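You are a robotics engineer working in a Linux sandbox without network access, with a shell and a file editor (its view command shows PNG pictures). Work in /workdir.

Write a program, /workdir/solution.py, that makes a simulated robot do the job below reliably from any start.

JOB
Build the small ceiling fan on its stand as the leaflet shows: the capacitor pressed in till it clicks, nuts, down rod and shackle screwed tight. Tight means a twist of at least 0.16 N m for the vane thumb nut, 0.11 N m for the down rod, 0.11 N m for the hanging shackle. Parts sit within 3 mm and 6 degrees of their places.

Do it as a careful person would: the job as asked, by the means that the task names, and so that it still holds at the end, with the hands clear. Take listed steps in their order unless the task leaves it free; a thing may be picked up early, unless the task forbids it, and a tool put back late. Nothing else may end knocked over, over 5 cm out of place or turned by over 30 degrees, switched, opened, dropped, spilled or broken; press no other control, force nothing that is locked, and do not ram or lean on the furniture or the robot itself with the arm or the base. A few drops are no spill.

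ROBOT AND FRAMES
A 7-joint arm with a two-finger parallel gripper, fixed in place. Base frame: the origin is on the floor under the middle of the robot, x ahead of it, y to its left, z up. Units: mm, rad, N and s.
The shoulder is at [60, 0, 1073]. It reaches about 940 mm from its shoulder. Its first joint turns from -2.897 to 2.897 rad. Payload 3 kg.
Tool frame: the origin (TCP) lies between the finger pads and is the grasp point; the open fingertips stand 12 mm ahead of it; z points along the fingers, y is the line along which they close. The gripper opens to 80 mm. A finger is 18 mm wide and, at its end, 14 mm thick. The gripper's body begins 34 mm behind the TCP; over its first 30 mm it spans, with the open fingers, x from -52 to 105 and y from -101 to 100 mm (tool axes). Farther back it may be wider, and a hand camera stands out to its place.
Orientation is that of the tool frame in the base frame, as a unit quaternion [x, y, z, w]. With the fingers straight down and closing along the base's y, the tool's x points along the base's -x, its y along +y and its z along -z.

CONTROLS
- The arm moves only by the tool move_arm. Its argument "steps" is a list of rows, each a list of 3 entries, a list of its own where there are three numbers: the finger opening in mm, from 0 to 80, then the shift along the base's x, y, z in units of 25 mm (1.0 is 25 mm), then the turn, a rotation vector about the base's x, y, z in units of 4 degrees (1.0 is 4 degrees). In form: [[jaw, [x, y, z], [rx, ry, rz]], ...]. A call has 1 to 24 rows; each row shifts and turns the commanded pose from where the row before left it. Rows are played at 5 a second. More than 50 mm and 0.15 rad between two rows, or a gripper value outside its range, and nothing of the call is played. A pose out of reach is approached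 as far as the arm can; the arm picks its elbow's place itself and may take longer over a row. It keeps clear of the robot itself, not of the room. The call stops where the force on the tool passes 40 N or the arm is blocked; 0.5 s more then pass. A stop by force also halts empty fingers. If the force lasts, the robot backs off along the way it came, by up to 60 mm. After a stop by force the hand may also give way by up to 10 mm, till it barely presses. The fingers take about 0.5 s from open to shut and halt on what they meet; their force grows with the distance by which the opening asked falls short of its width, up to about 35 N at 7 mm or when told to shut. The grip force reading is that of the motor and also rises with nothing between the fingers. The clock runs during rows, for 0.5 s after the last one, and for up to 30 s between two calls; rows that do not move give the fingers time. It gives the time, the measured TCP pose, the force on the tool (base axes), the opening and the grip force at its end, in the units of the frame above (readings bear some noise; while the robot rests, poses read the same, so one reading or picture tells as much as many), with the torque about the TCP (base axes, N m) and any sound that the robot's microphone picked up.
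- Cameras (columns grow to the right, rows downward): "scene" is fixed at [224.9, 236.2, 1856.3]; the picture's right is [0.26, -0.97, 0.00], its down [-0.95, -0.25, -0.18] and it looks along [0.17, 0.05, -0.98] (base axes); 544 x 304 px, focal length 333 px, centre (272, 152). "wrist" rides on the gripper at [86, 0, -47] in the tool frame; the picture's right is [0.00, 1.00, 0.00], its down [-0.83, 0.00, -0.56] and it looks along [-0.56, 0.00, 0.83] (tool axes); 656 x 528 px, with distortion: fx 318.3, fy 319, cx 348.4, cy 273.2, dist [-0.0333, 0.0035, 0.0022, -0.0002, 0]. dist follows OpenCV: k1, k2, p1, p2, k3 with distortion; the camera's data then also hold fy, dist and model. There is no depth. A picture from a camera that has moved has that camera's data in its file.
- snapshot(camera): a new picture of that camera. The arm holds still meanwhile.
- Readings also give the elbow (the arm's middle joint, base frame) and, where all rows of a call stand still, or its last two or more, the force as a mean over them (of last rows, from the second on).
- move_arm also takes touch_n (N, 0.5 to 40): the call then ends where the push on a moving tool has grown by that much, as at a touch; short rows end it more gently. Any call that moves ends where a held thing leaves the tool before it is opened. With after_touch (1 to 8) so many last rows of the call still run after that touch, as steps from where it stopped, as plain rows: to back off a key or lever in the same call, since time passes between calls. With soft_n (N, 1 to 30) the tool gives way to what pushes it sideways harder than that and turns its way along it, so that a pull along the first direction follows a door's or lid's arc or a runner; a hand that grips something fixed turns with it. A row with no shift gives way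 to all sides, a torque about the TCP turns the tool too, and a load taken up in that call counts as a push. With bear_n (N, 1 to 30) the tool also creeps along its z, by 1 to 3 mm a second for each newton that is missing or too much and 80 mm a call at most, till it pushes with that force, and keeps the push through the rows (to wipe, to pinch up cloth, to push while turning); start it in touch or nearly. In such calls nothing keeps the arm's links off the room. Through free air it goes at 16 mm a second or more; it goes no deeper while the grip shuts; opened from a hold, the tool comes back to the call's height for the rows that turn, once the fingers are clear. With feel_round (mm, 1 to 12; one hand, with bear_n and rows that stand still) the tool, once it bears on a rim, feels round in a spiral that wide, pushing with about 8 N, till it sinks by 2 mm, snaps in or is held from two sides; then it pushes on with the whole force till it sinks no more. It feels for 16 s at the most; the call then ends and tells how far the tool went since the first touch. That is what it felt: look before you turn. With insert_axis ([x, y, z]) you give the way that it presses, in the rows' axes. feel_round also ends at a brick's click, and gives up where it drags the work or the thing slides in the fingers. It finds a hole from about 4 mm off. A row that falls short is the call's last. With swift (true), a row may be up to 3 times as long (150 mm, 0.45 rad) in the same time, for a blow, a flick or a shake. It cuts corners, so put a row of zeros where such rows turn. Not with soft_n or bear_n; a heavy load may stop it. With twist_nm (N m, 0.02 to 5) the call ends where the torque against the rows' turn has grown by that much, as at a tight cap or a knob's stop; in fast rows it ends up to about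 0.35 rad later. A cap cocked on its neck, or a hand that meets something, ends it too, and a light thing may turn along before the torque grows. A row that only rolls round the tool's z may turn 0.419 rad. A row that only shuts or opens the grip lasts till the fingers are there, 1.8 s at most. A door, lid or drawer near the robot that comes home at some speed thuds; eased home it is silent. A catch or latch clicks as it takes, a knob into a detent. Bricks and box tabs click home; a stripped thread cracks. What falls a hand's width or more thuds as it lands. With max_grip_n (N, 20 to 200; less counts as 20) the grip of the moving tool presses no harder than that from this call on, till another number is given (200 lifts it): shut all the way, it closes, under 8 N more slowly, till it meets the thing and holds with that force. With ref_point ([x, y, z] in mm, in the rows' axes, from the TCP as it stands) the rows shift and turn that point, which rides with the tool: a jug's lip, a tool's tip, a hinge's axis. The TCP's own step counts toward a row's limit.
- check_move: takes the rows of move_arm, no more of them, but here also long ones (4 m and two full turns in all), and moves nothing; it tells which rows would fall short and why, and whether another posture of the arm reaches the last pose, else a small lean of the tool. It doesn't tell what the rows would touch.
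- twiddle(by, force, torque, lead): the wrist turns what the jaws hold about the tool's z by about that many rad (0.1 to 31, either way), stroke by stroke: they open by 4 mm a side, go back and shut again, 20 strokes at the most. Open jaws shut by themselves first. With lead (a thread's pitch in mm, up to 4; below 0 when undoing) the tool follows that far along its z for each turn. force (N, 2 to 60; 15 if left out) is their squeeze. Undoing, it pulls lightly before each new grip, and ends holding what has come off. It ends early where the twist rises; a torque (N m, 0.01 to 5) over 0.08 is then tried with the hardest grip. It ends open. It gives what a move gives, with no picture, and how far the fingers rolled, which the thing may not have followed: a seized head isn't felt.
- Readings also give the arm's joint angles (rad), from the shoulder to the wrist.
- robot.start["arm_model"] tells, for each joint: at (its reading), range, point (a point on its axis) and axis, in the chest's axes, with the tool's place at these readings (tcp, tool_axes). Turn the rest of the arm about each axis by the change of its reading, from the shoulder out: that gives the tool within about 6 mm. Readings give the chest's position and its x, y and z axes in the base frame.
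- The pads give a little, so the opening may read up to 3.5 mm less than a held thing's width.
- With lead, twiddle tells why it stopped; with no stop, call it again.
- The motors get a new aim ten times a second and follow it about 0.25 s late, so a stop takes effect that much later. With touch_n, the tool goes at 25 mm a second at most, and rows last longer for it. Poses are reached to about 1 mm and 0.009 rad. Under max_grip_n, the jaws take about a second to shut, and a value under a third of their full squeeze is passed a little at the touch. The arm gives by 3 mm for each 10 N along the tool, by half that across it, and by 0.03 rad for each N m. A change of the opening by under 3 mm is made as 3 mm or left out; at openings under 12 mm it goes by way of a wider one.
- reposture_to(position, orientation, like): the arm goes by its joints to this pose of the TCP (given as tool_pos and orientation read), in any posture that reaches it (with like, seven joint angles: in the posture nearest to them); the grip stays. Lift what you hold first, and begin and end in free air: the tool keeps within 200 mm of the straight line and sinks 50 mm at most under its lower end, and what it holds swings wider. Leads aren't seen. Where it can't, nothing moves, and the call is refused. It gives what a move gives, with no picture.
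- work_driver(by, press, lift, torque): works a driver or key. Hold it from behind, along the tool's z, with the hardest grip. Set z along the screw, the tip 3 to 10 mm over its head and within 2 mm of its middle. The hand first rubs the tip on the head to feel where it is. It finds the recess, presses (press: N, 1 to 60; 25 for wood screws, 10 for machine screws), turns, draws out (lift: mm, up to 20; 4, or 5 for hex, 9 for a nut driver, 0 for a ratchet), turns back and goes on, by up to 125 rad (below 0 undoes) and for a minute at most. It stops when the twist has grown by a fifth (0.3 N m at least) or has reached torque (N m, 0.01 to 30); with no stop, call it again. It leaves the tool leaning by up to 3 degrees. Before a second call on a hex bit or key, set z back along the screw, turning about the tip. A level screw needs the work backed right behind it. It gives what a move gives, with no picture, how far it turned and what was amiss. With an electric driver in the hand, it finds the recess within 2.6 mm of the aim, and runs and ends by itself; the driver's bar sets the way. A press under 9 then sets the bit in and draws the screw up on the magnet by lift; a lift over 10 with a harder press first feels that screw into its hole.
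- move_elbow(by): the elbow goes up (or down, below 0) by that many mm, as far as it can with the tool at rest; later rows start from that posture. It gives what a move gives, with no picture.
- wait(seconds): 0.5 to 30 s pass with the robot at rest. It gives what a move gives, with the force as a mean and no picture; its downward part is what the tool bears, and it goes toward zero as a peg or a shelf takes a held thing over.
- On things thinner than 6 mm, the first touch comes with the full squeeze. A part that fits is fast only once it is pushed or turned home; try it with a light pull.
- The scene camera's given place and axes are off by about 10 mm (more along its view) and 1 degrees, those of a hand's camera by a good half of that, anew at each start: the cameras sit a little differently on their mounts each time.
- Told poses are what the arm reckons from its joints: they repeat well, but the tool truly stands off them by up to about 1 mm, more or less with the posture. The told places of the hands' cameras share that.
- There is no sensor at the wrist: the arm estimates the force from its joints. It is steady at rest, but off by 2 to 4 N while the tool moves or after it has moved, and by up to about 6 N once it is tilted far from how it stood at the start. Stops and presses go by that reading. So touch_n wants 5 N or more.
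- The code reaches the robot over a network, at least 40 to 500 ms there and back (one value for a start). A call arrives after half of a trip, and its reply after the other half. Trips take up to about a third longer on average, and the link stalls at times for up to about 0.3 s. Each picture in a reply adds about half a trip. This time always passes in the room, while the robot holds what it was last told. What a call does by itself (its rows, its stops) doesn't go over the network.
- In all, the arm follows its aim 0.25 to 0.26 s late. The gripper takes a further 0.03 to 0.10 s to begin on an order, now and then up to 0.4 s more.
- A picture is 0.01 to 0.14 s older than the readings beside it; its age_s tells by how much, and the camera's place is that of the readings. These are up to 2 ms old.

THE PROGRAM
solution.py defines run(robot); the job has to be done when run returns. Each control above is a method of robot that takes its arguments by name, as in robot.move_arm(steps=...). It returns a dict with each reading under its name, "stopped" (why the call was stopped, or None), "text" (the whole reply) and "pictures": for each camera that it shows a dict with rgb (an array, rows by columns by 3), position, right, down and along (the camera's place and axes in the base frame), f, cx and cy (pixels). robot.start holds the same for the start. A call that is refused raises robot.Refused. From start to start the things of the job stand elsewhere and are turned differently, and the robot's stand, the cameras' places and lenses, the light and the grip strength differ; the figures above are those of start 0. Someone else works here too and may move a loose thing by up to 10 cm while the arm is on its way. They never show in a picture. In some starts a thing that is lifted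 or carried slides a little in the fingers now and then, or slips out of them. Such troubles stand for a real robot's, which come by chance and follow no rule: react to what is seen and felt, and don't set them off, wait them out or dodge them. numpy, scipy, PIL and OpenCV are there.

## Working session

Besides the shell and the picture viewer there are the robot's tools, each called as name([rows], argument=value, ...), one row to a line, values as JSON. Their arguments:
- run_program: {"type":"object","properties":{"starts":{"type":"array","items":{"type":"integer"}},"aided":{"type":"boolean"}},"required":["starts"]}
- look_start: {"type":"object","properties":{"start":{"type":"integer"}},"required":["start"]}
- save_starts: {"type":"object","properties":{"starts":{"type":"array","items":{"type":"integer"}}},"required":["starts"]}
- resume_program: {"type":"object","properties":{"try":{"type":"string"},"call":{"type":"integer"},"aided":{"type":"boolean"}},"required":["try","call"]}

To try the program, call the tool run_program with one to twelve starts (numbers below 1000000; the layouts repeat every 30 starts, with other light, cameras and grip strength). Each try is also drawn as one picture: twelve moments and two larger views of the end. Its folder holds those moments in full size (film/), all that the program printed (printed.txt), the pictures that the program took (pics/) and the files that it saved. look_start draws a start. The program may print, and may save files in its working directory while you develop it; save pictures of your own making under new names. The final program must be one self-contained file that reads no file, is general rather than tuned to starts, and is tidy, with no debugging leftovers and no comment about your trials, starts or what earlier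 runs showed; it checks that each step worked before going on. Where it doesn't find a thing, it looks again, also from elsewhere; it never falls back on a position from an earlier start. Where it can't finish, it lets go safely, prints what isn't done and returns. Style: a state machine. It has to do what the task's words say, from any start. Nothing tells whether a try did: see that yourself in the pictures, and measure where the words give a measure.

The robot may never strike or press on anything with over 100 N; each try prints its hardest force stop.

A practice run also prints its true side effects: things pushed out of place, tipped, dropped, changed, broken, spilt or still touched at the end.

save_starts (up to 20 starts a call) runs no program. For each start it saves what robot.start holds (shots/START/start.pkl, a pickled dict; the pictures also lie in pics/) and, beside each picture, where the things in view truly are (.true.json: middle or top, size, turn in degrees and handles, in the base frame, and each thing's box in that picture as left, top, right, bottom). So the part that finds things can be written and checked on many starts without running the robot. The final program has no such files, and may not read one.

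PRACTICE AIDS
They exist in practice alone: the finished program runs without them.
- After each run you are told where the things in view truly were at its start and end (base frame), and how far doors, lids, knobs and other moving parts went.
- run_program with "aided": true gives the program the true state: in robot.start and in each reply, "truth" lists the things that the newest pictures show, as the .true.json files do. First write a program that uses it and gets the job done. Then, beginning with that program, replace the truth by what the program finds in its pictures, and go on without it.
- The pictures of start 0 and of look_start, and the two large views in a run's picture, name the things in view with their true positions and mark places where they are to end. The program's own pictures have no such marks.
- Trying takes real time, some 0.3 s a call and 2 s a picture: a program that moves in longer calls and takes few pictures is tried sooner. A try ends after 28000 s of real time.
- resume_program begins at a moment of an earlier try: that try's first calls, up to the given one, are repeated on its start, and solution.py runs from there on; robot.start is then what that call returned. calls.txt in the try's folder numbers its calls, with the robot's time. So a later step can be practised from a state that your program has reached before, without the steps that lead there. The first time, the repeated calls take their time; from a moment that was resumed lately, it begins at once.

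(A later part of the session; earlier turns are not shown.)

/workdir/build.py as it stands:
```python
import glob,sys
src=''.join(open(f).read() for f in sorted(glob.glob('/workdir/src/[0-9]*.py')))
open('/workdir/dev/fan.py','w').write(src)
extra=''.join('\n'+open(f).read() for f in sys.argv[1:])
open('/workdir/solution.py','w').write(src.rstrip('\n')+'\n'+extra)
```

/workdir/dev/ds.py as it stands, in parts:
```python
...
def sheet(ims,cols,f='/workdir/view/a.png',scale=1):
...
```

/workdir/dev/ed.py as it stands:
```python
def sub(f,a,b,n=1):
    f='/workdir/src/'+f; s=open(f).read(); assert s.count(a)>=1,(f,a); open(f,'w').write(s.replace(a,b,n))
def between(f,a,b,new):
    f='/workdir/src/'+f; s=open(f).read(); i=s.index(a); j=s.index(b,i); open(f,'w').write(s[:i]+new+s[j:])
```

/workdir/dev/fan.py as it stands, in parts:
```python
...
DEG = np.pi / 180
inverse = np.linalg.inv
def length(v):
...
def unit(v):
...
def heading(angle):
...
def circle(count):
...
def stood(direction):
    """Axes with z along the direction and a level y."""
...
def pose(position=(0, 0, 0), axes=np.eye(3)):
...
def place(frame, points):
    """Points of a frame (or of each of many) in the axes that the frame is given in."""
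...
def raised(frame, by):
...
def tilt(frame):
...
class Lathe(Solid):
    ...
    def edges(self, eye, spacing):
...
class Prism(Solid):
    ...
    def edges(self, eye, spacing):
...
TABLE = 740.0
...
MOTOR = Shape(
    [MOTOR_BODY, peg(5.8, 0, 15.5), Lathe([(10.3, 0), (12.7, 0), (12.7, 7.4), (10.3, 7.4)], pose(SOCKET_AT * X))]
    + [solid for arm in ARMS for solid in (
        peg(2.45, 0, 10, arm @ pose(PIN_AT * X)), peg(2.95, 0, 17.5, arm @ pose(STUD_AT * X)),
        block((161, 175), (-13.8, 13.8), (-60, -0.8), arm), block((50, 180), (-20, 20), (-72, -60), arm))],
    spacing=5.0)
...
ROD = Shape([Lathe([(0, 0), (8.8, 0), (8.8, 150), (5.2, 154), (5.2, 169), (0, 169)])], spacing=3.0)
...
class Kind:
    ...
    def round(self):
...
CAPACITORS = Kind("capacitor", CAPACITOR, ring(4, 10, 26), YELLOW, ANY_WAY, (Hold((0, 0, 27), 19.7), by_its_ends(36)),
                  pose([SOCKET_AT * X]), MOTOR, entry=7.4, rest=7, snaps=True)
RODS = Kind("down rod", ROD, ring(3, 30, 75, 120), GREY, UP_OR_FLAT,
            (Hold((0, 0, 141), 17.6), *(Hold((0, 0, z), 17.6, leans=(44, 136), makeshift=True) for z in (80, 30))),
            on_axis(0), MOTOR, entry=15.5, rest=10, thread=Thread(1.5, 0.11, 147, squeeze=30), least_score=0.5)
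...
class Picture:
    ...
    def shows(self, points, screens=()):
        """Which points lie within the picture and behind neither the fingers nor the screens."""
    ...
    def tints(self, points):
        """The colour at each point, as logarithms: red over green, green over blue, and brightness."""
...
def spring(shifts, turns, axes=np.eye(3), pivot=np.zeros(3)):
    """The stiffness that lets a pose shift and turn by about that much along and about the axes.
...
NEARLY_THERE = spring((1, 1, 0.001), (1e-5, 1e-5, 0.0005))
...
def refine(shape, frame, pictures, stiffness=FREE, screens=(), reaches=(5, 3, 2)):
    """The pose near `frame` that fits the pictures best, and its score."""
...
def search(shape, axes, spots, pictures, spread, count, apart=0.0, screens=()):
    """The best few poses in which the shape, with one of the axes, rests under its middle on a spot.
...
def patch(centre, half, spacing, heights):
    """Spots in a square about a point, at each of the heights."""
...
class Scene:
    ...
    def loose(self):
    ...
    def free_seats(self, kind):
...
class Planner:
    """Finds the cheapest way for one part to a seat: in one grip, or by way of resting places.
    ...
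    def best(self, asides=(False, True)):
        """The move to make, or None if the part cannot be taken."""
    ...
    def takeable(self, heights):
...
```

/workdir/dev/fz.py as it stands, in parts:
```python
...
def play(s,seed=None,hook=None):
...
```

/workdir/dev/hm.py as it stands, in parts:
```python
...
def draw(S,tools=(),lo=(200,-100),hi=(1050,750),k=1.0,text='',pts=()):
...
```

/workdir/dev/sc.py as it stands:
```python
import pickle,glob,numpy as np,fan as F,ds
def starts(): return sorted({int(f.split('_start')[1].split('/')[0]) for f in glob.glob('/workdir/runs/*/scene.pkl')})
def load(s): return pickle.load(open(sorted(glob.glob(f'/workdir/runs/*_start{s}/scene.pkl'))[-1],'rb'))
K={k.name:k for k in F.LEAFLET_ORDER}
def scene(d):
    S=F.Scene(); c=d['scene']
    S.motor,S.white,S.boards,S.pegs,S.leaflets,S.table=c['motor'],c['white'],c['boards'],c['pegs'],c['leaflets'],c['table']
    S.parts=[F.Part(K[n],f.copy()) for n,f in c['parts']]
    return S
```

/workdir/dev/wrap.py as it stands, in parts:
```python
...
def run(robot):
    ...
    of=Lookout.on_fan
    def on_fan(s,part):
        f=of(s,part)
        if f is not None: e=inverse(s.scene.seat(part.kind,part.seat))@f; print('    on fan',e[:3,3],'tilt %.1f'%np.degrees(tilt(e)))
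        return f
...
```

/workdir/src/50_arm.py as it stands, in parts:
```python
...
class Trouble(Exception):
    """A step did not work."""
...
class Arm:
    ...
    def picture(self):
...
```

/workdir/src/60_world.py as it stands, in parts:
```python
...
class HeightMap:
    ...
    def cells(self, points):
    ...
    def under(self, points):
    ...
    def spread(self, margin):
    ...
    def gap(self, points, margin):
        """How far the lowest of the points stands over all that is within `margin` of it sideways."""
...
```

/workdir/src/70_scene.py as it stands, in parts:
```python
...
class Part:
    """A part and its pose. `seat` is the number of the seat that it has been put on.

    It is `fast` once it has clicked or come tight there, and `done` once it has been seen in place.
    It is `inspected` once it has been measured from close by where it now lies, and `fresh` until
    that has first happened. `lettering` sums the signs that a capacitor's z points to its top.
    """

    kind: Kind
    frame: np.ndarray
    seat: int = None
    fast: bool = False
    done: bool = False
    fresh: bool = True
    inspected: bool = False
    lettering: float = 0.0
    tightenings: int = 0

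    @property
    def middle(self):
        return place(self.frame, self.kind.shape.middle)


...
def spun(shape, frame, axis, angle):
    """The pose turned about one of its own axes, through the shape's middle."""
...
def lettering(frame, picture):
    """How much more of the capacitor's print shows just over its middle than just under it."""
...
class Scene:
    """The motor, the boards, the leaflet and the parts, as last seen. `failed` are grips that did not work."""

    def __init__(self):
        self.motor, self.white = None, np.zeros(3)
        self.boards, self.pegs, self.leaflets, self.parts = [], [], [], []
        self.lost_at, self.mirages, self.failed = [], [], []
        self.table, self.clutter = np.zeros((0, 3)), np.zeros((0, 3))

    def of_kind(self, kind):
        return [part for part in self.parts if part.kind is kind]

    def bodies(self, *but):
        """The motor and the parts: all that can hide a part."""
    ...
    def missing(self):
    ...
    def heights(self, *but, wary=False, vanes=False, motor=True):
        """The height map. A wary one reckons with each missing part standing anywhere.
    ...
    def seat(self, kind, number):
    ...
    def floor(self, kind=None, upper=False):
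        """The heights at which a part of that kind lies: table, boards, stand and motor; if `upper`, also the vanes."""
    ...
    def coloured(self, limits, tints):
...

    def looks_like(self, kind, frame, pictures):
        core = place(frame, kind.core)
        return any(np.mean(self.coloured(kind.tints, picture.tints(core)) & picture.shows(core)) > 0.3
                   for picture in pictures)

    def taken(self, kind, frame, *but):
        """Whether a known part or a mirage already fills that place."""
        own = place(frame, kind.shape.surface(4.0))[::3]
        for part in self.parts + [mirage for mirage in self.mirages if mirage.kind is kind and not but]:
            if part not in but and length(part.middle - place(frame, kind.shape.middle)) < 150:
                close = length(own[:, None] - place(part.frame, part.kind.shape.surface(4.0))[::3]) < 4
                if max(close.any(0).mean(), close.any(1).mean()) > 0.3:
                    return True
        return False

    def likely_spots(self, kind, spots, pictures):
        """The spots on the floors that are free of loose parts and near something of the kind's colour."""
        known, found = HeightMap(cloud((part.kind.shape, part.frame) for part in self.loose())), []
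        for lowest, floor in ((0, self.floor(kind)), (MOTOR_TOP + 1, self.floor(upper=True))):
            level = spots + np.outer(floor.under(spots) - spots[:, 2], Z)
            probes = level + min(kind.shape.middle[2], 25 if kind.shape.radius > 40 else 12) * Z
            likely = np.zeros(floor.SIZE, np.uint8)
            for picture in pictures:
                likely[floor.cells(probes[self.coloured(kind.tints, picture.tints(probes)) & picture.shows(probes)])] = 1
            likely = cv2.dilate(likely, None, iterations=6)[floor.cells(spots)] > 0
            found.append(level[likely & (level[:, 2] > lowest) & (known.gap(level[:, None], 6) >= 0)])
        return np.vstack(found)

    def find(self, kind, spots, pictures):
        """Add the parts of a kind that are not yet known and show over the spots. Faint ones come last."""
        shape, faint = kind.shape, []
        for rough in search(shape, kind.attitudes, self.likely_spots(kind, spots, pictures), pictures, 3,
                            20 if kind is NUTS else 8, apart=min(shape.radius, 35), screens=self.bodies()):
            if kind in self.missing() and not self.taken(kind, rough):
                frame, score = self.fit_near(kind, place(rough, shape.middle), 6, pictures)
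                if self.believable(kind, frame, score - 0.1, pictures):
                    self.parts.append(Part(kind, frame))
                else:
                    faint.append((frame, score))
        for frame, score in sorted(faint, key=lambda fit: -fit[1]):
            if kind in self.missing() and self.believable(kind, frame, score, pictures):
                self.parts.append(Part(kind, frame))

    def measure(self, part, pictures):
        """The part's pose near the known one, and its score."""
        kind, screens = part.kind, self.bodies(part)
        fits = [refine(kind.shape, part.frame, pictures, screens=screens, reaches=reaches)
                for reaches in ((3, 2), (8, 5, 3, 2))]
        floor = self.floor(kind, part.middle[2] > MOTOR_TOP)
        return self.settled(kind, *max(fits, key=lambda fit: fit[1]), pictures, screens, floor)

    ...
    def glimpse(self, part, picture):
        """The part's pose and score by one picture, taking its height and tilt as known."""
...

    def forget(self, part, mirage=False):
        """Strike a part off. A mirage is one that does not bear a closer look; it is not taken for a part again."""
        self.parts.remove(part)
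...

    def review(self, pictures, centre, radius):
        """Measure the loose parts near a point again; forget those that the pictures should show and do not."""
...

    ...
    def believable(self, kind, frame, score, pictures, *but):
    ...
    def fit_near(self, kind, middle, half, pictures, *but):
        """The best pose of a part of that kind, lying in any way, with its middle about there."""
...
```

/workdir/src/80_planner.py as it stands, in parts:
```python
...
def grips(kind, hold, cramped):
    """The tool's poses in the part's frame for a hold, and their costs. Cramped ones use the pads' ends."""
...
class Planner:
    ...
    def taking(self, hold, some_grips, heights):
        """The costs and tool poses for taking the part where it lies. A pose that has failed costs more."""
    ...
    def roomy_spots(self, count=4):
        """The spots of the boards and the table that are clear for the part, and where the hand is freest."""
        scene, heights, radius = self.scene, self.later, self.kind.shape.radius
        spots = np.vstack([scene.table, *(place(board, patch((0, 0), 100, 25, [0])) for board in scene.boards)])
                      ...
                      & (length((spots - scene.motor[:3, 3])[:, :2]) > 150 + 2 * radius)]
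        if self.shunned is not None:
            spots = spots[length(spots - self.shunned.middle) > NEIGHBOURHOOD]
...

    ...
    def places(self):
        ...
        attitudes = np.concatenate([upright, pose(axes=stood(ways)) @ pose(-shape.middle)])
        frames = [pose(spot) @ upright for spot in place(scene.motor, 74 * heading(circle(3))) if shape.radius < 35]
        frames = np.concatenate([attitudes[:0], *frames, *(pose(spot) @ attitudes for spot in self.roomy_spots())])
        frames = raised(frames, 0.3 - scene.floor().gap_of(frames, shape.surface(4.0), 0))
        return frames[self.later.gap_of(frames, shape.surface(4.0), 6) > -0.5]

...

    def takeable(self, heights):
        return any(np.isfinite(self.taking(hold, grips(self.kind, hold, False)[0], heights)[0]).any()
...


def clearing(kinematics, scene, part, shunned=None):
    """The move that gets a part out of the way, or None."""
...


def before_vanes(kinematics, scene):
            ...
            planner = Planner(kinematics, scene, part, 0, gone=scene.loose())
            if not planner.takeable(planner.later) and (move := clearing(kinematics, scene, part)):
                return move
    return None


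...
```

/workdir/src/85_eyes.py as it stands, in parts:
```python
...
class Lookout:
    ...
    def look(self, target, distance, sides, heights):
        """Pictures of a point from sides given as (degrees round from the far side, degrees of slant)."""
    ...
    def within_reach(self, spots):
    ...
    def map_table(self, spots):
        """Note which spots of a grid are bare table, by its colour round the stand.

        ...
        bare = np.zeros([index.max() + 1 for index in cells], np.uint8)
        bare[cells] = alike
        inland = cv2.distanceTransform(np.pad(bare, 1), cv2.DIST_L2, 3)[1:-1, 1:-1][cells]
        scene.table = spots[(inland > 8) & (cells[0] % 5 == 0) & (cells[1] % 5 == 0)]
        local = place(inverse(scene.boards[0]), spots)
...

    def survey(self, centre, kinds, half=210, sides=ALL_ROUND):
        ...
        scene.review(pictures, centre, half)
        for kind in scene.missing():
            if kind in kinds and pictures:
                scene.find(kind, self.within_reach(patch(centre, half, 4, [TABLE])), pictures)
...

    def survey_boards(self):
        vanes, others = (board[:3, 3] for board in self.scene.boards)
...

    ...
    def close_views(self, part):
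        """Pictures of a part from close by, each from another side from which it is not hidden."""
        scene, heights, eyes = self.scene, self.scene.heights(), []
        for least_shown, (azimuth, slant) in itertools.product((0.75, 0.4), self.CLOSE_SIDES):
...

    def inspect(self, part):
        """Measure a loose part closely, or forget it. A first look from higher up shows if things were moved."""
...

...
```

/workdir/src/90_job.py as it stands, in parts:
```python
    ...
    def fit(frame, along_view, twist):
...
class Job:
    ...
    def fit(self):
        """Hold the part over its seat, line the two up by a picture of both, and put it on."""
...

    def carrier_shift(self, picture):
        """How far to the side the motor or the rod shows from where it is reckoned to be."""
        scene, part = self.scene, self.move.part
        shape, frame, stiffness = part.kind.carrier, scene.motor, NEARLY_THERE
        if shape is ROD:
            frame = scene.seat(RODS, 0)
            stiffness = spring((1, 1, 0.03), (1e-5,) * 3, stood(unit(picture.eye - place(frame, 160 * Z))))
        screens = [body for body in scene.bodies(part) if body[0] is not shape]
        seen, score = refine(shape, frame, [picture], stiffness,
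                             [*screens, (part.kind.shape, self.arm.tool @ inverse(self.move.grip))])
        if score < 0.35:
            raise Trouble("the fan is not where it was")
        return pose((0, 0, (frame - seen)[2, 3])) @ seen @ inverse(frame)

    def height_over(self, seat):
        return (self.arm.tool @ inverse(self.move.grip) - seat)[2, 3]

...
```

View /workdir/view/a.png

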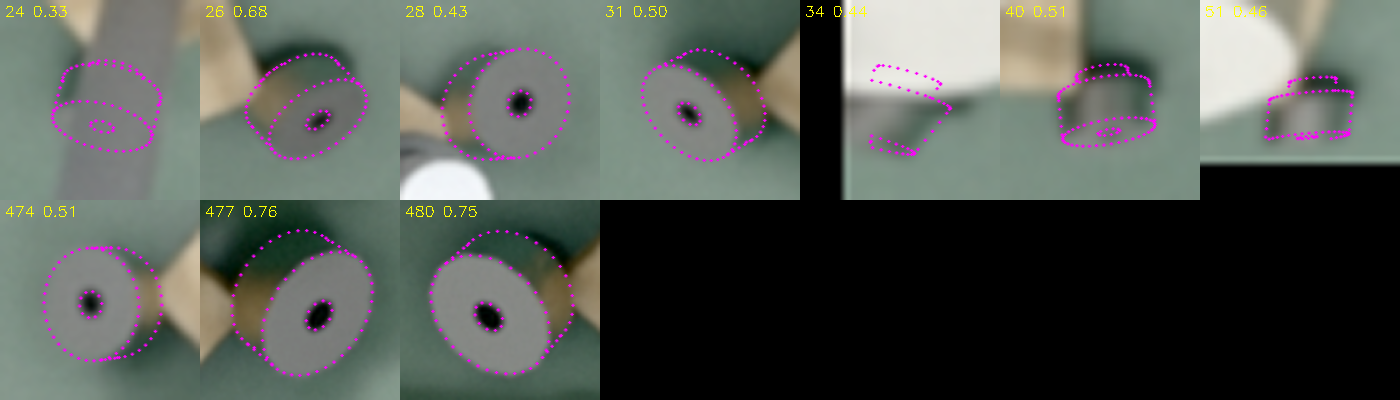

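```bash
cd /workdir/dev; cat > e1.py <<'E'
from ed import *
between('70_scene.py','    def looks_like(','    def taken(','''    def looks_like(self, kind, frame, pictures):
        """Whether the kind's colour shows there. A standing rod mirrors the table, whatever its colour."""
        core = place(frame, kind.core)
        return (kind is RODS and frame[2, 2] > 0.9) or any(
            np.mean(self.coloured(kind.tints, picture.tints(core)) & picture.shows(core)) > 0.3 for picture in pictures)

''')
sub('70_scene.py','''                likely[floor.cells(probes[self.coloured(kind.tints, picture.tints(probes)) & picture.shows(probes)])] = 1
''','''                coloured = self.coloured(kind.tints, picture.tints(probes)) | (kind is RODS)
                likely[floor.cells(probes[coloured & picture.shows(probes)])] = 1
''')
between('70_scene.py','    def find(','    def measure(','''    def find(self, kind, spots, pictures):
        """Add the parts of a kind that are not yet known and show plainly over the spots.

        Gives those that show only faintly, the likeliest first.
        """
        shape, faint = kind.shape, []
        for rough in search(shape, kind.attitudes, self.likely_spots(kind, spots, pictures), pictures, 3,
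                            20 if kind is NUTS else 8, apart=min(shape.radius, 35), screens=self.bodies()):
            if kind in self.missing() and not self.taken(kind, rough):
                frame, score = self.fit_near(kind, place(rough, shape.middle), 6, pictures)
                if self.believable(kind, frame, score - 0.1, pictures):
                    self.parts.append(Part(kind, frame))
                elif self.believable(kind, frame, score + 0.1, pictures):
                    faint.append((frame, score))
        return [Part(kind, frame) for frame, _ in sorted(faint, key=lambda fit: -fit[1])]

''')
between('70_scene.py','    def forget(','    def review(','''    def forget(self, part):
        self.parts.remove(part)
        self.lost_at.append(part.middle)

''')
sub('70_scene.py','''    It is `inspected` once it has been measured from close by where it now lies, and `fresh` until
    that has first happened. `lettering` sums the signs that a capacitor's z points to its top.
''','''    It is `inspected` once it has been measured from close by where it now lies. `lettering` sums
    the signs that a capacitor's z points to its top.
''')
sub('70_scene.py','''    fresh: bool = True
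''','')
sub('70_scene.py','''    """The motor, the boards, the leaflet and the parts, as last seen. `failed` are grips that did not work."""
''','''    """The motor, the boards, the leaflet and the parts, as last seen.

    `mirages` looked like parts from afar but not from close by. `failed` are grips that did not work.
    """
''')
between('85_eyes.py','''        for kind in scene.missing():
            if kind in kinds and pictures:''','    def survey_boards','''        spots = self.within_reach(patch(centre, half, 4, [TABLE]))
        faint = [scene.find(kind, spots, pictures)[:4] for kind in scene.missing() if kind in kinds and pictures]
        for part in itertools.chain(*faint):
            if part.kind in scene.missing() and not scene.taken(part.kind, part.frame):
                scene.parts.append(part)
                if not self.examine(part):
                    scene.mirages.append(scene.parts.pop())

''')
between('85_eyes.py','    def inspect(self, part):','    def on_fan','''    def examine(self, part):
        """Measure a loose part from close by. Gives the pictures, or none if they do not bear it out."""
        scene, kind, views = self.scene, part.kind, self.close_views(part)
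        pictures = list(itertools.islice(views, 2))
        fits = [scene.measure(part, pictures), scene.fit_near(kind, part.middle, 6, pictures, part)] if pictures else []
        frame, score = max(fits[:1] if kind is CAPACITORS else fits, key=lambda fit: fit[1], default=(None, 0.0))
        if not scene.believable(kind, frame, score, pictures, part):
            return []
        part.frame = frame
        if kind is CAPACITORS:
            part.lettering += sum(lettering(frame, picture) for picture in pictures)
            while abs(part.lettering) < 6 and (picture := next(views, None)):
                part.lettering += lettering(scene.glimpse(part, picture)[0], picture)
            if part.lettering < 0:
                part.frame, part.lettering = spun(kind.shape, frame, X, np.pi), -part.lettering
        return pictures

    def inspect(self, part):
        """Measure a loose part closely, or forget it. A first look from higher up shows if things were moved."""
        scene, known = self.scene, len(self.scene.parts)
        scene.review(self.look(part.middle, 320, [(180, 15)], scene.heights(wary=True)), part.middle, 220)
        if len(scene.parts) < known:
            return
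        if pictures := self.examine(part):
            part.inspected = True
            scene.review(pictures, part.middle, 130)
        else:
            scene.forget(part)

''')
sub('85_eyes.py',"scene, heights, eyes = self.scene, self.scene.heights(), []","scene, heights, eyes = self.scene, self.scene.heights(wary=True), []")
sub('85_eyes.py',"inland > 8","inland > 13")
between('90_job.py','    def carrier_shift(','    def height_over','''    def carrier_shift(self, picture):
        """How far to the side the rod, or else the motor, shows from where it is reckoned to be."""
        scene, part = self.scene, self.move.part
        carriers = [(MOTOR, scene.motor, NEARLY_THERE)]
        if part.kind.carrier is ROD:
            rod = scene.seat(RODS, 0)
            view = stood(unit(picture.eye - place(rod, 160 * Z)))
            carriers.insert(0, (ROD, rod, spring((1, 1, 0.03), (1e-5,) * 3, view)))
        bodies = [*scene.bodies(part), (part.kind.shape, self.arm.tool @ inverse(self.move.grip))]
        for shape, frame, stiffness in carriers:
            seen, score = refine(shape, frame, [picture], stiffness, [body for body in bodies if body[0] is not shape])
            if score > 0.35:
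                return raised(seen, (frame - seen)[2, 3]) @ inverse(frame)
        raise Trouble("the fan is not where it was")

''')
E
python e1.py; cd ..; python build.py dev/wrap.py; grep -n "fresh\|mirage" src/*.py; grep -h -A2 "^[0-9]* t=.* FIT" runs/02[12]*/log.txt | awk '/FIT/{k=$5 $6} /seen fit/{print k, $NF}' | sed 's/\[[0-9.]*//' | sort | awk '{a[$1]=a[$1]" "$2} END{for(k in a) print k, a[k]}' | cut -c1-200; sed -n 50,80p runs/022_start32/log.txt | cut -c1-170
```

```text
src/70_scene.py:48:    `mirages` looked like parts from afar but not from close by. `failed` are grips that did not work.
src/70_scene.py:54:        self.lost_at, self.mirages, self.failed = [], [], []
src/70_scene.py:120:        """Whether a known part or a mirage already fills that place."""
src/70_scene.py:122:        for part in self.parts + [mirage for mirage in self.mirages if mirage.kind is kind and not but]:
src/85_eyes.py:141:                    scene.mirages.append(scene.parts.pop())
src/90_job.py:115:            scene.mirages = []
motorcanopy  0.00 0.00 0.00 0.00 0.00 0.00 0.49 0.55 0.57 0.62 0.67 0.68 0.78
downrod  0.73 0.73 0.75 0.76 0.79 0.79 0.80
vane  0.53 0.59 0.59 0.59 0.60 0.61 0.61 0.62 0.62 0.62 0.64 0.64 0.66 0.66 0.66 0.66 0.66 0.67 0.67 0.67 0.67 0.68 0.68 0.68 0.68 0.68 0.69 0.69 0.70 0.72 0.74 0.75 0.76 0.76 0.77 0.82
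capacitor  0.37 0.51 0.52 0.58 0.60 0.60 0.65 0.75
ceilingcanopy  0.40 0.59 0.59 0.61 0.62 0.64 0.66
shackle  0.37 0.49 0.51 0.60
thumbnut  0.46 0.54 0.56 0.60 0.61 0.64 0.64 0.65 0.65 0.65 0.66 0.67 0.68 0.69 0.69 0.69 0.71 0.71 0.71 0.72 0.72 0.73 0.74 0.75 0.76 0.76 0.77 0.78 0.78 0.80 0.81
sleeve  0.62 0.63 0.64 0.64 0.65 0.65 0.68
169 t=494 cpu=48 CHECK thumb nut [591. 358. 831.] t0
    seen check [ 0.44 -0.07 -0.  ] [ 0.  -0.   0.1] score 0.72
    on fan [-0.16 -0.19 -0.81] tilt 0.3
173 t=505 cpu=49 INSPECT thumb nut [812. 236. 755.] t0
179 t=519 cpu=50 TAKE thumb nut [812. 236. 755.] t0 H0 lean 0/0 cost 4.1 seat 2 let 0
    seen take [-0.08  0.25 -0.  ] [-0. -0.  0.] score 0.85
    .182 move {'touch_n': 8} p [812.5 236.2 763. ] F [-0.8  1.4  1.3] T-0.16 w 32.8 j3 0.06 j7 -0.18 
187 t=532 cpu=51 FIT thumb nut [812. 236. 755.] t0
    .188 move  p [812.4 236.2 890.1] F [-0.8  0.6 -0.1] T-0.01 w 0.0 j3 0.07 j7 -0.18 stopped in row 4: the held thing left the tool
!! fit: the part has slipped out of the fingers
188 t=534 cpu=51 RECOVER 
190 t=536 cpu=51 REGAIN 
199 t=557 cpu=52 SEEK 
208 t=582 cpu=59 INSPECT motor canopy [763. 148. 782.] t0
215 t=604 cpu=62 INSPECT thumb nut [812. 236. 755.] t0
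221 t=620 cpu=63 TAKE thumb nut [811. 236. 755.] t0 H0 lean 0/0 cost 4.7 seat 2 let 0
    seen take [ 0.66  0.2  -0.  ] [ 0. -0. -0.] score 0.82
    .225 move {'touch_n': 8} p [812.  236.4 763. ] F [-1.1  0.8  0.8] T-0.08 w 33.8 j3 0.52 j7 -3.13 
231 t=637 cpu=64 FIT thumb nut [812. 236. 755.] t0
    grip: part moved in hand [-0.12  0.03 -0.23] [0.  0.2 0. ] score 0.58
    seen fit [-0.15 -0.15 -0.  ] [-0.  0. -0.] score 0.61
    .239 move {'touch_n': 6} p [578.6 489.  839.2] F [-0.9 -1.   2.7] T-0.02 w 22.3 j3 0.34 j7 -0.73 stopped in row 8: touch
241 t=652 cpu=64 TIGHTEN thumb nut [579. 490. 831.] t0
    .243 move {'touch_n': 8} p [577.8 489.6 842.3] F [-1.9  0.   1.5] T-0.05 w 33.5 j3 0.33 j7 -0.65 
    .248 twid {'by': 31, 'lead': 1.0, 'force': 15.0, 'torque': 0.28} p [578.6 490.4 841.7] F [-1.2  0.1  0.5] T-0.11 w 35.6 j3 -0.18 j7 2.06 fingers rolled: 18.675 | stro
    .250 twid {'by': 31, 'lead': 1.0, 'force': 15.0, 'torque': 0.28} p [578.3 489.9 839.3] F [-1.3  0.6  0.4] T-0.20 w 35.6 j3 -0.16 j7 1.90 fingers rolled: 18.675 | stro
    .252 twid {'by': 31, 'lead': 1.0, 'force': 15.0, 'torque': 0.28} p [578.3 489.6 839.8] F [-1.1  0.3 -1. ] T-0.14 w 35.6 j3 0.41 j7 -0.97 fingers rolled: 1.815 | strok
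253 t=817 cpu=64 CHECK thumb nut [579. 490. 831.] t0
    seen check [-0.21  0.5  -0.  ] [-0.  -0.   0.1] score 0.73
    on fan [ 0.12 -0.16 -0.7 ] tilt 0.3
258 t=829 cpu=67 TAKE motor canopy [763. 148. 782.] t0 H0 lean 16/16 cost 5.8 seat None let 0
```

```bash
cd /workdir/dev; cat > e1.py <<'E'
from ed import *
sub('70_scene.py','''        Gives those that show only faintly, the likeliest first.
''','''        Gives those that need a closer look, the likeliest first: faint ones, and all once a part has been lost.
''')
sub('70_scene.py','if self.believable(kind, frame, score - 0.1, pictures):','if not self.lost_at and self.believable(kind, frame, score - 0.1, pictures):')
sub('90_job.py','if score > 0.35:','if score > 0.3:')
E
python e1.py; cd ..; python build.py dev/wrap.py; cat dev/fz.py dev/bases.py dev/cs.py; grep -h -B1 "slipped out" runs/021_start23/log.txt | cut -c1-150; grep -A12 "slipped out" runs/021_start23/log.txt | grep "INSPECT\|FIT\|ASIDE" | cut -c1-100
```

```text
import sys,time,pickle,numpy as np,fan as F
B=pickle.load(open('/workdir/dev/bases.pkl','rb')); KN={k.name:k for k in F.LEAFLET_ORDER}
def scene(s):
    c=B[s]; S=F.Scene()
    for a in ('motor','boards','pegs','leaflets','table','clutter'): setattr(S,a,c[a])
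    S.parts=[F.Part(KN[n],f.copy()) for n,f in c['parts']]; return S,c['kin']
def drop(S,p,rng,goal):
    k=p.kind; H=S.heights(p); fl=S.floor(upper=True); pts=k.shape.surface(4.)
    for _ in range(500):
        c=p.middle+(goal-p.middle)*rng.random()+rng.normal(0,25,3)
        w=rng.choice(3,p={F.NUTS:(.4,.5,.1),F.CAPACITORS:(.05,.05,.9),F.RODS:(0,0,1),F.MOTOR_CANOPIES:(.8,0,.2),F.SLEEVES:(.4,0,.6),F.CEILING_CANOPIES:(.5,.5,0),F.SHACKLES:(0,0,1),F.VANES:(1,0,0)}[k])
        ax=F.stood([F.Z,-F.Z,F.heading(rng.random()*6.28)][w]) if w else F.about(F.Z,rng.random()*6.28)
        if k is F.VANES: ax=F.about(F.Z,rng.normal(0,.4))@p.frame[:3,:3]
        f=F.pose(c,ax)@F.pose(-k.shape.middle); f=F.raised(f,-fl.gap(F.place(f,pts),0))
        q=F.place(f,pts); m=F.place(f,k.shape.middle)
        if H.gap(q,2)>-.5 and np.ptp(fl.under(q))<(13 if k.shape.radius>40 else 1) and F.length((m-F.np.array([60,0,0]))[:2])>450: p.frame=f; return 'DROP(%.0f,%.0f,%.0f t%.0f)'%(*m,np.degrees(F.tilt(f)))
    return 'nodrop'
def play(s,seed=None,hook=None):
    S,K=scene(s); t=time.time(); rng=np.random.default_rng(seed)
    sh=F.nearer_place(K,S); S.move_motor(F.pose(sh)@S.motor); out=['shift %.0f'%F.length(sh)]
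    for k in F.LEAFLET_ORDER:
        n=0; dropped=seed is None or rng.random()<.3
        while S.free_seats(k) and any(p.kind is k for p in S.loose()):
            m=F.next_move(K,S,k); n+=1
            if m is None or n>10:
                out.append('**FAIL %s**'%k.name)
                if hook: hook(S,K,k)
                S.parts=[p for p in S.parts if p.kind is not k or p.seat is not None]; break
            p=m.part; lean=lambda T:np.degrees(F.length(F.yaw_and_lean(T)[1]))
            if not dropped and m.seat is not None and rng.random()<(.4 if len(S.free_seats(k))>1 else 1):
                dropped=True; out.append(p.kind.name[:3]+drop(S,p,rng,m.goal[:3,3])); continue
            if m.seat is None or m.cost>6 or max(lean(m.tool),lean(m.goal@m.grip))>30:
                out.append('%s%s%s %.0f/%.0f'%(p.kind.name[:3],'' if m.hold is p.kind.holds[0] else 'H%d'%p.kind.holds.index(m.hold),'' if m.seat is not None else '>(%.0f,%.0f,%.0f t%.0f)'%(*F.place(m.goal,p.kind.shape.middle),np.degrees(F.tilt(m.goal))),lean(m.tool),lean(m.goal@m.grip)))
            p.seat=m.seat; p.frame=m.goal if m.seat is None else S.seat(p.kind,m.seat)
    print(s,seed,'%.0fs'%(time.time()-t),' | '.join(out),flush=True)
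if __name__=='__main__':
    part,seed=int(sys.argv[1]),(int(sys.argv[2]) if len(sys.argv)>2 else None)
    for s in sorted(B)[part::2]: play(s,None if seed is None else seed*100+s)
# gather base scenes for the offline planner
import sc,st,glob,pickle,numpy as np,fan as F,t16
out={}
def pack(S,arm,L):
    S.clutter=np.zeros((0,3)); L.map_table(L.within_reach(F.patch(S.motor[:3,3],700,5,[F.TABLE]))); S.mark_pegs()
    return dict(motor=S.motor,boards=S.boards,pegs=S.pegs,leaflets=S.leaflets,table=S.table,clutter=S.clutter,parts=[(p.kind.name,p.frame) for p in S.parts],kin=arm.kinematics)
for s in sc.starts():
    d=sc.load(s); S=sc.scene(d); arm=F.Arm(t16.R(d)); L=F.Lookout(arm,S)
    L.overviews=[F.Picture(p['data'],p['tool']@d['scene']['mount'],p['tool'],p['width']) for p in d['pics'] if p['tag']=='over']
    out[s]=pack(S,arm,L)
for r in sorted(glob.glob('/workdir/runs/0[2-9]*')):
    f=glob.glob(r+'/s/*draw_near.pkl'); run=r.split('/')[-1]
    if not f: continue
    j=st.job(run,int(f[0].split('/')[-1][:4])); L=j.lookout
    L.overviews=[st.pic(run,n) for n in st.nums(run)[:3]]
    for p in L.overviews: p.camera=p.tool@j.arm.mount
    s=int(run.split('start')[1])%30
    if s==24 and run.startswith('021'):
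        p=j.scene.of_kind(F.NUTS)[-1]; p.frame=F.pose((894.5,95.1,747.8),F.about(F.Y,.3))@F.pose(-F.NUT.middle)
    out[s]=pack(j.scene,j.arm,L)
pickle.dump(out,open('bases.pkl','wb')); print(sorted(out),[len(v['table']) for v in out.values()])
import fz,hm,ds,pickle,glob,numpy as np,fan as F
def cases():
    for f in sorted(glob.glob('/tmp/cases?.pkl')):
        for c in pickle.load(open(f,'rb')):
            S,K=fz.scene(c['s']); S.motor=c['motor']; S.parts=[F.Part(fz.KN[n],f,seat) for n,f,seat in c['parts']]
            yield c['s'],S,K,fz.KN[c['kind']]
if __name__=='__main__':
    ims=[]
    for i,(s,S,K,k) in enumerate(cases()):
        ps=[p for p in S.loose() if p.kind is k]; p=min(ps,key=lambda p:F.length(p.middle-S.motor[:3,3])); c=p.middle[:2].round()
        ims.append(hm.draw(S,lo=c-200,hi=c+200,k=.75,text='%d: %d %s r%.0f'%(i,s,k.name,F.length(c-(60,0))),pts=[p.middle])[:300,:300])
    ds.sheet(ims,6)
    .189 move  p [426.7 465.  860.7] F [-0.1  1.4 -1.2] T-0.03 w 0.0 j3 0.00 stopped in row 5: the held thing left the tool
!! fit: the part has slipped out of the fingers
--
    .303 move  p [754.3  71.2 831.4] F [-1.5  0.3 -0.8] T0.15 w 0.0 j3 0.15 stopped in row 5: the held thing left the tool
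!! fit: the part has slipped out of the fingers
--
    .340 move  p [686.2 230.2 947.1] F [-0.5  1.  -1.3] T-0.07 w 0.0 j3 0.35 heard: thud | stopped in row 15: the held thing left the tool
!! fit: the part has slipped out of the fingers
--
    .378 move  p [719.2 -30.5 829.6] F [-0.4  2.5  0.1] T0.03 w 0.0 j3 0.39 stopped in row 21: the held thing left the tool
!! set_aside: the part has slipped out of the fingers
209 t=465 cpu=72 INSPECT thumb nut [412. 493. 819.] t0
224 t=496 cpu=73 FIT thumb nut [412. 494. 819.] t0
324 t=972 cpu=88 INSPECT thumb nut [759.  51. 747.] t0
339 t=1004 cpu=89 FIT thumb nut [759.  51. 747.] t0
361 t=1054 cpu=98 INSPECT motor canopy [673. 268. 782.] t0
377 t=1089 cpu=102 SET_ASIDE motor canopy [673. 268. 782.] t0
400 t=1144 cpu=108 INSPECT thumb nut [633. 210. 751.] t1
408 t=1165 cpu=112 INSPECT down rod [723. 201. 832.] t0
424 t=1197 cpu=115 SET_ASIDE down rod [723. 201. 832.] t0
428 t=1205 cpu=118 INSPECT down rod [659. 257. 833.] t0
```

```bash
cd /workdir/dev; export OMP_NUM_THREADS=1; sed -i "s/    if s==24 and run.startswith('021'):/    if s==24:/; s/p=j.scene.of_kind(F.NUTS)\[-1\]; p.frame/j.scene.parts+=[F.Part(F.NUTS,None)]*(len(j.scene.of_kind(F.NUTS))<3); p=j.scene.of_kind(F.NUTS)[-1]; p.frame/; s/kin=arm.kinematics/kin=F.Kinematics(START)/; s/^out={}/out={}; START=pickle.load(open('..\/runs\/022_start51\/start.pkl','rb'))/" bases.py; python bases.py; (python fz.py 0 > /tmp/f0 2>&1 & python fz.py 1 > /tmp/f1 2>&1; wait); cat /tmp/f0 /tmp/f1 | cut -c1-260
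```

```text
[0, 1, 2, 11, 12, 13, 14, 15, 16, 17, 18, 19, 20, 21, 23, 24, 25, 27, 28] [79, 205, 101, 72, 122, 115, 150, 90, 150, 128, 58, 202, 44, 164, 133, 49, 185, 211, 107]
0 None 11s shift 0 | mot>(774,-30,774 t0) 4/4 | thu>(586,183,761 t90) 12/42 | thu 50/40 | cap>(586,183,758 t90) 26/26 | cap 46/44 | sha>(774,-55,753 t90) 20/2 | sha 42/48
2 None 9s shift 0 | thu>(621,428,819 t0) 4/4 | vanH1 0/0 | mot>(288,657,782 t0) 0/0 | thu 32/32 | cap>(131,565,758 t90) 10/10 | cap>(516,354,830 t0) 34/56
12 None 4s shift 0 | thu 12/52 | cap>(528,339,830 t0) 42/48
14 None 6s shift 33 | cap>(704,159,750 t90) 2/2 | cap>(420,555,830 t0) 38/52 | sha>(654,159,753 t90) 7/14 | sha 42/48
16 None 6s shift 44 | cap>(630,228,758 t90) 2/2 | cap>(603,436,830 t0) 42/48 | sha>(737,298,761 t90) 2/2 | sha 42/48
18 None 7s shift 0 | thu>(591,325,761 t90) 18/18 | thu 46/44 | cap>(469,-259,758 t90) 26/26 | cap 46/44 | shaH2>(494,-309,761 t90) 16/14 | sha 42/48
20 None 4s shift 0 | cap>(223,702,758 t90) 2/2 | cap 42/48 | sle 34/56 | cei 16/36 | sha 42/48
23 None 13s shift 0 | thu>(497,440,819 t0) 16/16 | thu>(374,402,819 t0) 12/12 | vanH1 8/8 | dow>(749,357,825 t0) 12/12 | capH1>(774,32,750 t90) 0/0 | cap 38/52 | shaH2>(674,165,761 t90) 22/22 | sha 42/48
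25 None 4s shift 0 | thu 31/16 | cap>(532,60,758 t90) 42/42 | cap 46/44 | sha 34/56
28 None 4s shift 44 | cap>(638,201,758 t90) 10/10 | cap>(630,438,830 t0) 42/48 | sha 34/56
1 None 7s shift 0 | cap>(231,594,758 t90) 26/26 | cap 46/44 | sha 34/56
11 None 6s shift 33 | mot>(839,-34,774 t0) 8/8 | thu 32/32 | cap>(604,432,830 t0) 34/56 | sha 50/40
13 None 5s shift 0 | cap>(660,81,758 t90) 14/14 | cap>(634,374,830 t0) 46/44 | cei 12/40 | sha 38/52
15 None 43s shift 0 | thu 38/20 | sle>(500,375,827 t0) 8/8 | sle>(500,375,827 t0) 8/8 | sle>(500,375,827 t0) 8/8 | sle>(500,375,827 t0) 8/8 | sle>(500,375,827 t0) 8/8 | sle>(500,375,827 t0) 8/8 | sle>(500,375,827 t0) 8/8 | sle>(500,375,827 t0) 8/8 | **FAIL thu
17 None 6s shift 0 | thu>(600,341,819 t0) 4/4 | vanH1 16/16 | cap>(505,255,830 t0) 34/56 | sle 18/40 | cei 11/40 | sha>(778,-12,761 t90) 6/6 | sha 34/56
19 None 4s shift 0 | thu 44/4 | cap>(589,120,758 t90) 2/2 | cap>(606,348,830 t0) 46/44 | sha 46/44
21 None 5s shift 33 | thu 24/24 | mot>(376,666,782 t0) 12/12 | thu 32/32 | cap>(693,290,758 t90) 2/2 | cap 46/44 | sha 42/48
24 None 6s shift 0 | dow>(828,-146,825 t0) 12/12 | thu 19/36 | cap>(569,95,758 t90) 6/6 | cap 46/44 | sha>(657,113,761 t90) 22/22 | sha 42/48
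27 None 4s shift 0 | cap>(573,160,758 t90) 6/6 | cap 46/44 | sha 50/40
```

```bash
cd /workdir/dev; export OMP_NUM_THREADS=1; cat > e1.py <<'E'
from ed import *
sub('80_planner.py','''        frames = [pose(spot) @ upright for spot in place(scene.motor, 74 * heading(circle(3))) if shape.radius < 35]
''','''        frames = [pose(spot) @ upright for spot in place(scene.motor, 74 * heading(circle(3)))
                  if shape.radius < 35 and self.shunned is None]
''')
E
python e1.py; cd ..; python build.py dev/wrap.py; cd dev; python -c "
import fz; fz.play(15)"
```

```text
15 None 21s shift 0 | thu 38/20 | sle>(507,249,755 t0) 8/8 | sha>(287,680,761 t90) 14/14 | **FAIL thumb nut** | cei>(639,132,772 t0) 19/36 | cap>(242,519,758 t90) 22/22 | cap>(500,375,830 t0) 34/56 | sha 34/56
```

```bash
cd /workdir/dev; export OMP_NUM_THREADS=1; cat hm.py | head -20; cat > t36.py <<'E'
import fz,hm,ds,numpy as np,fan as F,pickle
S,K=fz.scene(15); ims=[hm.draw(S,lo=np.array([100,-150]),hi=np.array([950,750]),k=.9,text='start')]
def hook(S,K,k):
    ims.append(hm.draw(S,lo=np.array([100,-150]),hi=np.array([950,750]),k=.9,text='fail'))
    for p in S.loose():
        if p.kind is k:
            print(p.frame); P=F.Planner(K,S,p,S.free_seats(k)[0],S.loose()); print(P.takeable(P.now),P.values,[f[:3,3] for f in P.places][:3])
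fz.play(15,None,hook); ds.sheet(ims,2)
E
python t36.py
```

```text
import numpy as np,cv2,fan as F
def draw(S,tools=(),lo=(200,-100),hi=(1050,750),k=1.0,text='',pts=()):
    H=S.heights(); a=H.cells(np.array(lo,float)); b=H.cells(np.array(hi,float))
    im=cv2.applyColorMap(np.clip((H.tops[a[0]:b[0],a[1]:b[1]]-740)**.6*11,0,255).astype('u1'),cv2.COLORMAP_TURBO)[::-1,::-1]
    im=cv2.resize(im,None,fx=2*k,fy=2*k,interpolation=cv2.INTER_NEAREST)
    px=lambda p:(int((hi[1]-p[1])*k),int((hi[0]-p[0])*k))
    for p in S.table[::3]: cv2.circle(im,px(p),0,(200,200,200))
    for p in S.parts: cv2.putText(im,p.kind.name[:3]+' %.0f'%np.degrees(F.tilt(p.frame)),px(p.middle),0,.4,(255,255,255))
    for p in pts: cv2.circle(im,px(p),4,(255,0,255),1)
    for T in tools:
        for q in F.place(T,np.vstack([F.HAND.surface(14.),F.fingers(30).surface(4.)])): cv2.circle(im,px(q),0,(255,255,255))
    cv2.putText(im,text,(5,15),0,.5,(255,255,255))
    return im
[[ -1.     0.    -0.   713.26]
 [ -0.    -1.     0.   269.93]
 [ -0.     0.     1.   748.  ]
 [  0.     0.     0.     1.  ]]
True [ 4.13  4.12  4.12  4.26  7.56  7.5   7.48  8.18 10.06  7.76  7.72  7.65  4.14 12.44 12.35  8.88  8.2  12.67  9.44  7.84 12.6   4.12  9.15 12.44 12.32  9.58  7.49 11.04 12.6   8.01  4.17  7.72  7.62
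  7.53  8.49  7.48  8.88 12.78  9.36] [array([446.94, 492.03, 812.3 ]), array([500.16, 375.43, 812.3 ]), array([574.53, 479.82, 812.3 ])]
15 None 19s shift 0 | thu 38/20 | sle>(507,249,755 t0) 8/8 | sha>(287,680,761 t90) 14/14 | **FAIL thumb nut** | cei>(639,132,772 t0) 19/36 | cap>(242,519,758 t90) 22/22 | cap>(500,375,830 t0) 34/56 | sha 34/56
```

View /workdir/view/a.png

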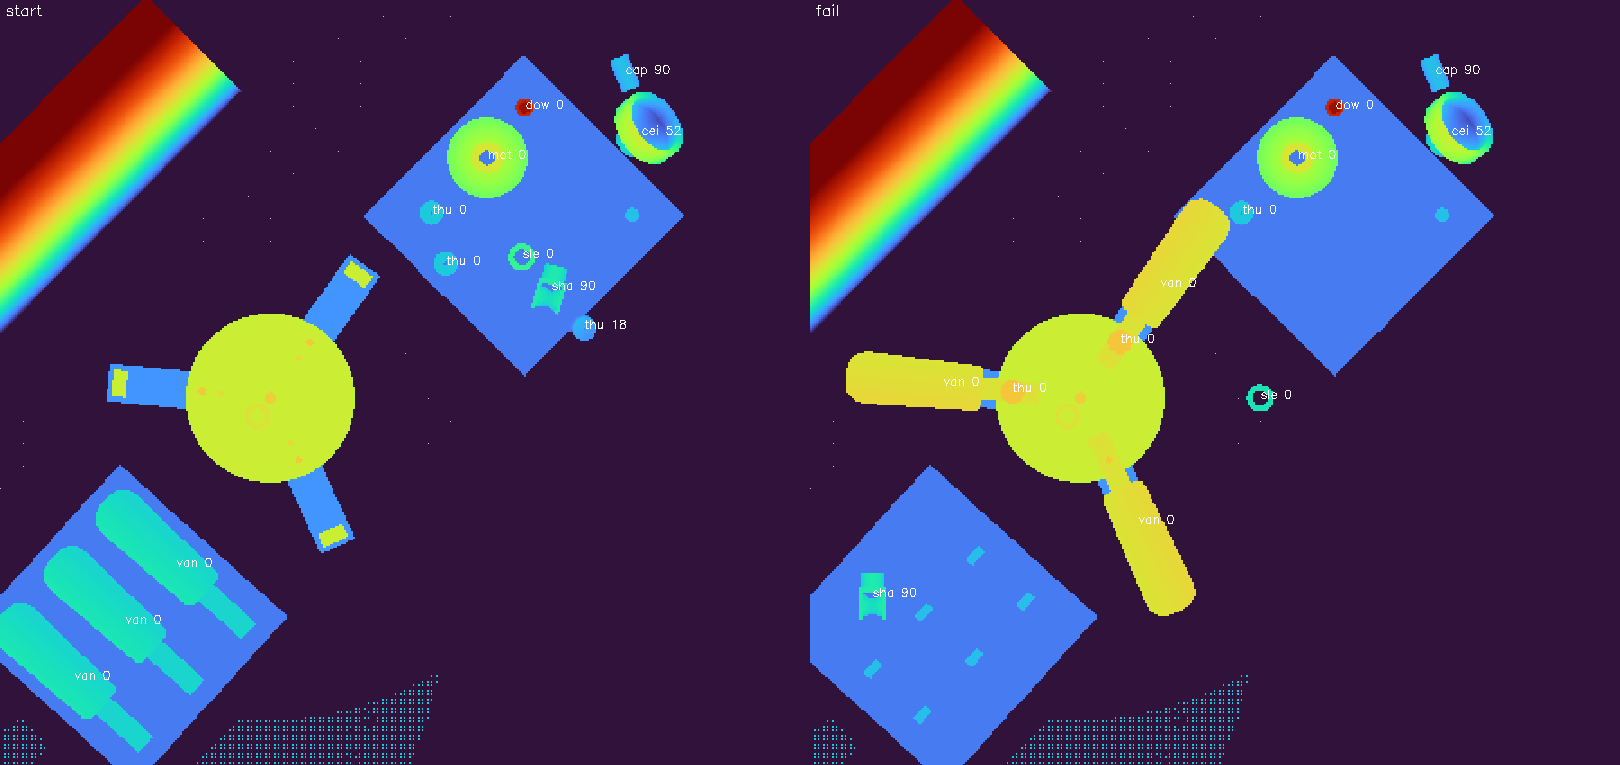

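```bash
cd /workdir/dev; export OMP_NUM_THREADS=1; cat > e1.py <<'E'
from ed import *
between('80_planner.py','    def takeable(','def clearing','''    def in_the_open(self, heights):
        """Whether the part can be taken without leaning the hand far."""
        options = (self.taking(hold, grips(self.kind, hold, False)[0], heights) for hold in self.kind.holds)
        return any((np.isfinite(cost) & (tilt(tools) > 150 * DEG)).any() for cost, tools in options)


''')
sub('80_planner.py','''            if not planner.takeable(planner.later) and (move := clearing(kinematics, scene, part)):
                return move
''','''            shut_in = planner.in_the_open(planner.now) and not planner.in_the_open(planner.later)
            if shut_in and (move := clearing(kinematics, scene, part)):
                return move
''')
E
python e1.py; cd ..; python build.py dev/wrap.py; cd dev;  (python fz.py 0 > /tmp/f0 2>&1 & python fz.py 1 > /tmp/f1 2>&1; wait); cat /tmp/f0 /tmp/f1 | sed 's/| cap.*//' | cut -c1-200; grep -c FAIL /tmp/f0 /tmp/f1
```

```text
0 None 10s shift 0 | mot>(774,-30,774 t0) 4/4 | thu>(586,183,761 t90) 12/42 | thu 50/40 
2 None 8s shift 0 | thu>(621,428,819 t0) 4/4 | vanH1 0/0 | mot>(288,657,782 t0) 0/0 | thu 32/32 
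12 None 3s shift 0 | thu 12/52 
14 None 5s shift 33 
16 None 6s shift 44 
18 None 5s shift 0 | thu>(591,325,761 t90) 18/18 | thu 46/44 
20 None 3s shift 0 
23 None 11s shift 0 | thu>(497,440,819 t0) 16/16 | thu>(374,402,819 t0) 12/12 | vanH1 8/8 | dow>(749,357,825 t0) 12/12 
25 None 4s shift 0 | thu 31/16 
28 None 5s shift 44 
1 None 5s shift 0 
11 None 6s shift 33 | mot>(839,-34,774 t0) 8/8 | thu 32/32 
13 None 4s shift 0 
15 None 16s shift 0 | thu 38/20 | sle>(507,249,755 t0) 8/8 | sha>(287,680,761 t90) 14/14 | **FAIL thumb nut** | cei>(639,132,772 t0) 19/36 
17 None 6s shift 0 | thu>(600,341,819 t0) 4/4 | vanH1 16/16 
19 None 4s shift 0 | thu 44/4 
21 None 4s shift 33 | thu 24/24 | mot>(376,666,782 t0) 12/12 | thu 32/32 
24 None 6s shift 0 | dow>(828,-146,825 t0) 12/12 | thu 19/36 
27 None 4s shift 0 
/tmp/f0:0
/tmp/f1:1
```

```bash
cd /workdir/dev; export OMP_NUM_THREADS=1; cat > t36.py <<'E'
import fz,hm,ds,numpy as np,fan as F,pickle
def hook(S,K,k):
    for p in S.loose():
        if p.kind is k:
            seat=S.free_seats(k)[0]
            P=F.Planner(K,S,p,seat,S.loose()); print(P.in_the_open(P.now),P.in_the_open(P.later))
            for h in k.holds:
                c,T=P.taking(h,F.grips(k,h,False)[0],P.later); ok=np.isfinite(c); print(c[ok].round(1),np.degrees(F.tilt(T[ok])).round(),T[ok][:,:3,2].round(1)[:3])
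            m=P.best(); print(m and (m.cost,m.seat))
            for o in S.loose():
                if o is not p: print(o.kind.name,F.length((o.middle-p.middle)[:2]).round(),bool(F.Planner(K,S,p,seat,[o]).best()),bool(F.clearing(K,S,o,p)))
fz.play(15,None,hook)
E
python t36.py
```

```text
True True
[2.7 1.8 2. ] [156. 152. 148.] [[-0.2  0.3 -0.9]
 [-0.2  0.4 -0.9]
 [-0.2  0.5 -0.8]]
[] [] []
(np.float64(2.6963498055698647), 1)
motor canopy 87.0 True False
ceiling canopy 249.0 False False
down rod 156.0 False False
sleeve 207.0 False True
capacitor 265.0 False False
shackle 591.0 False True
15 None 31s shift 0 | thu 38/20 | sle>(507,249,755 t0) 8/8 | sha>(287,680,761 t90) 14/14 | **FAIL thumb nut** | cei>(639,132,772 t0) 19/36 | cap>(242,519,758 t90) 22/22 | cap>(500,375,830 t0) 34/56 | sha 34/56
```

```bash
cd /workdir/dev; export OMP_NUM_THREADS=1; cat > e1.py <<'E'
from ed import *
between('80_planner.py','        scene, heights, radius = self.scene, self.later, self.kind.shape.radius','        if self.shunned is not None','''        scene, heights, radius = self.scene, self.later, min(self.kind.shape.radius, 45)
        spots = np.vstack([scene.table, *(place(board, patch((0, 0), 100, 25, [0])) for board in scene.boards)])
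        footprints = spots[:, None] + (radius + 4) * heading(circle(12))
        spots = spots[(heights.gap(spots[:, None], radius + 8) > -0.5)
                      & (np.abs(heights.under(footprints) - spots[:, 2:]).max(1) < 0.5)
                      & (length((spots - scene.motor[:3, 3])[:, :2]) > 150 + 2 * radius)]
''')
sub('85_eyes.py','''        bare[cells] = alike
''','''        bare[cells] = alike | (scene.floor().spread(24)[scene.floor().cells(spots)] > TABLE)
''')
sub('85_eyes.py','''        bare[cells] = alike | (scene.floor().spread(24)[scene.floor().cells(spots)] > TABLE)
''','''        bare[cells] = alike | (scene.floor().gap(spots[:, None], 24) < 0)
''')
sub('85_eyes.py',"scene.table = spots[(inland > 13)","scene.table = spots[alike & (inland > 13)")
sub('85_eyes.py','Note which spots of a grid are bare table, by its colour round the stand.','Note which spots of a grid are bare table, by its colour round the stand, and well off its edges.')
E
python e1.py; cd ..; python build.py dev/wrap.py; cd dev; python bases.py;  (python fz.py 0 > /tmp/f0 2>&1 & python fz.py 1 > /tmp/f1 2>&1; wait); cat /tmp/f0 /tmp/f1 | grep "^15\|FAIL"; cat > t37.py <<'E'
import fz,hm,ds,numpy as np,fan as F,cv2
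ims=[]
for s in (0,2,15,18,20,24):
    S,K=fz.scene(s); im=hm.draw(S,lo=np.array([-100,-400]),hi=np.array([1100,900]),k=.42,text=str(s),pts=S.table); ims.append(im)
ds.sheet(ims,3)
E
python t37.py
```

```text
[0, 1, 2, 11, 12, 13, 14, 15, 16, 17, 18, 19, 20, 21, 23, 24, 25, 27, 28] [267, 385, 243, 227, 288, 273, 370, 221, 318, 298, 233, 373, 184, 331, 341, 216, 337, 374, 267]
15 None 12s shift 0 | thu 38/20 | mot>(343,630,782 t0) 8/8 | **FAIL capacitor** | cei 19/36 | sha 42/48
```

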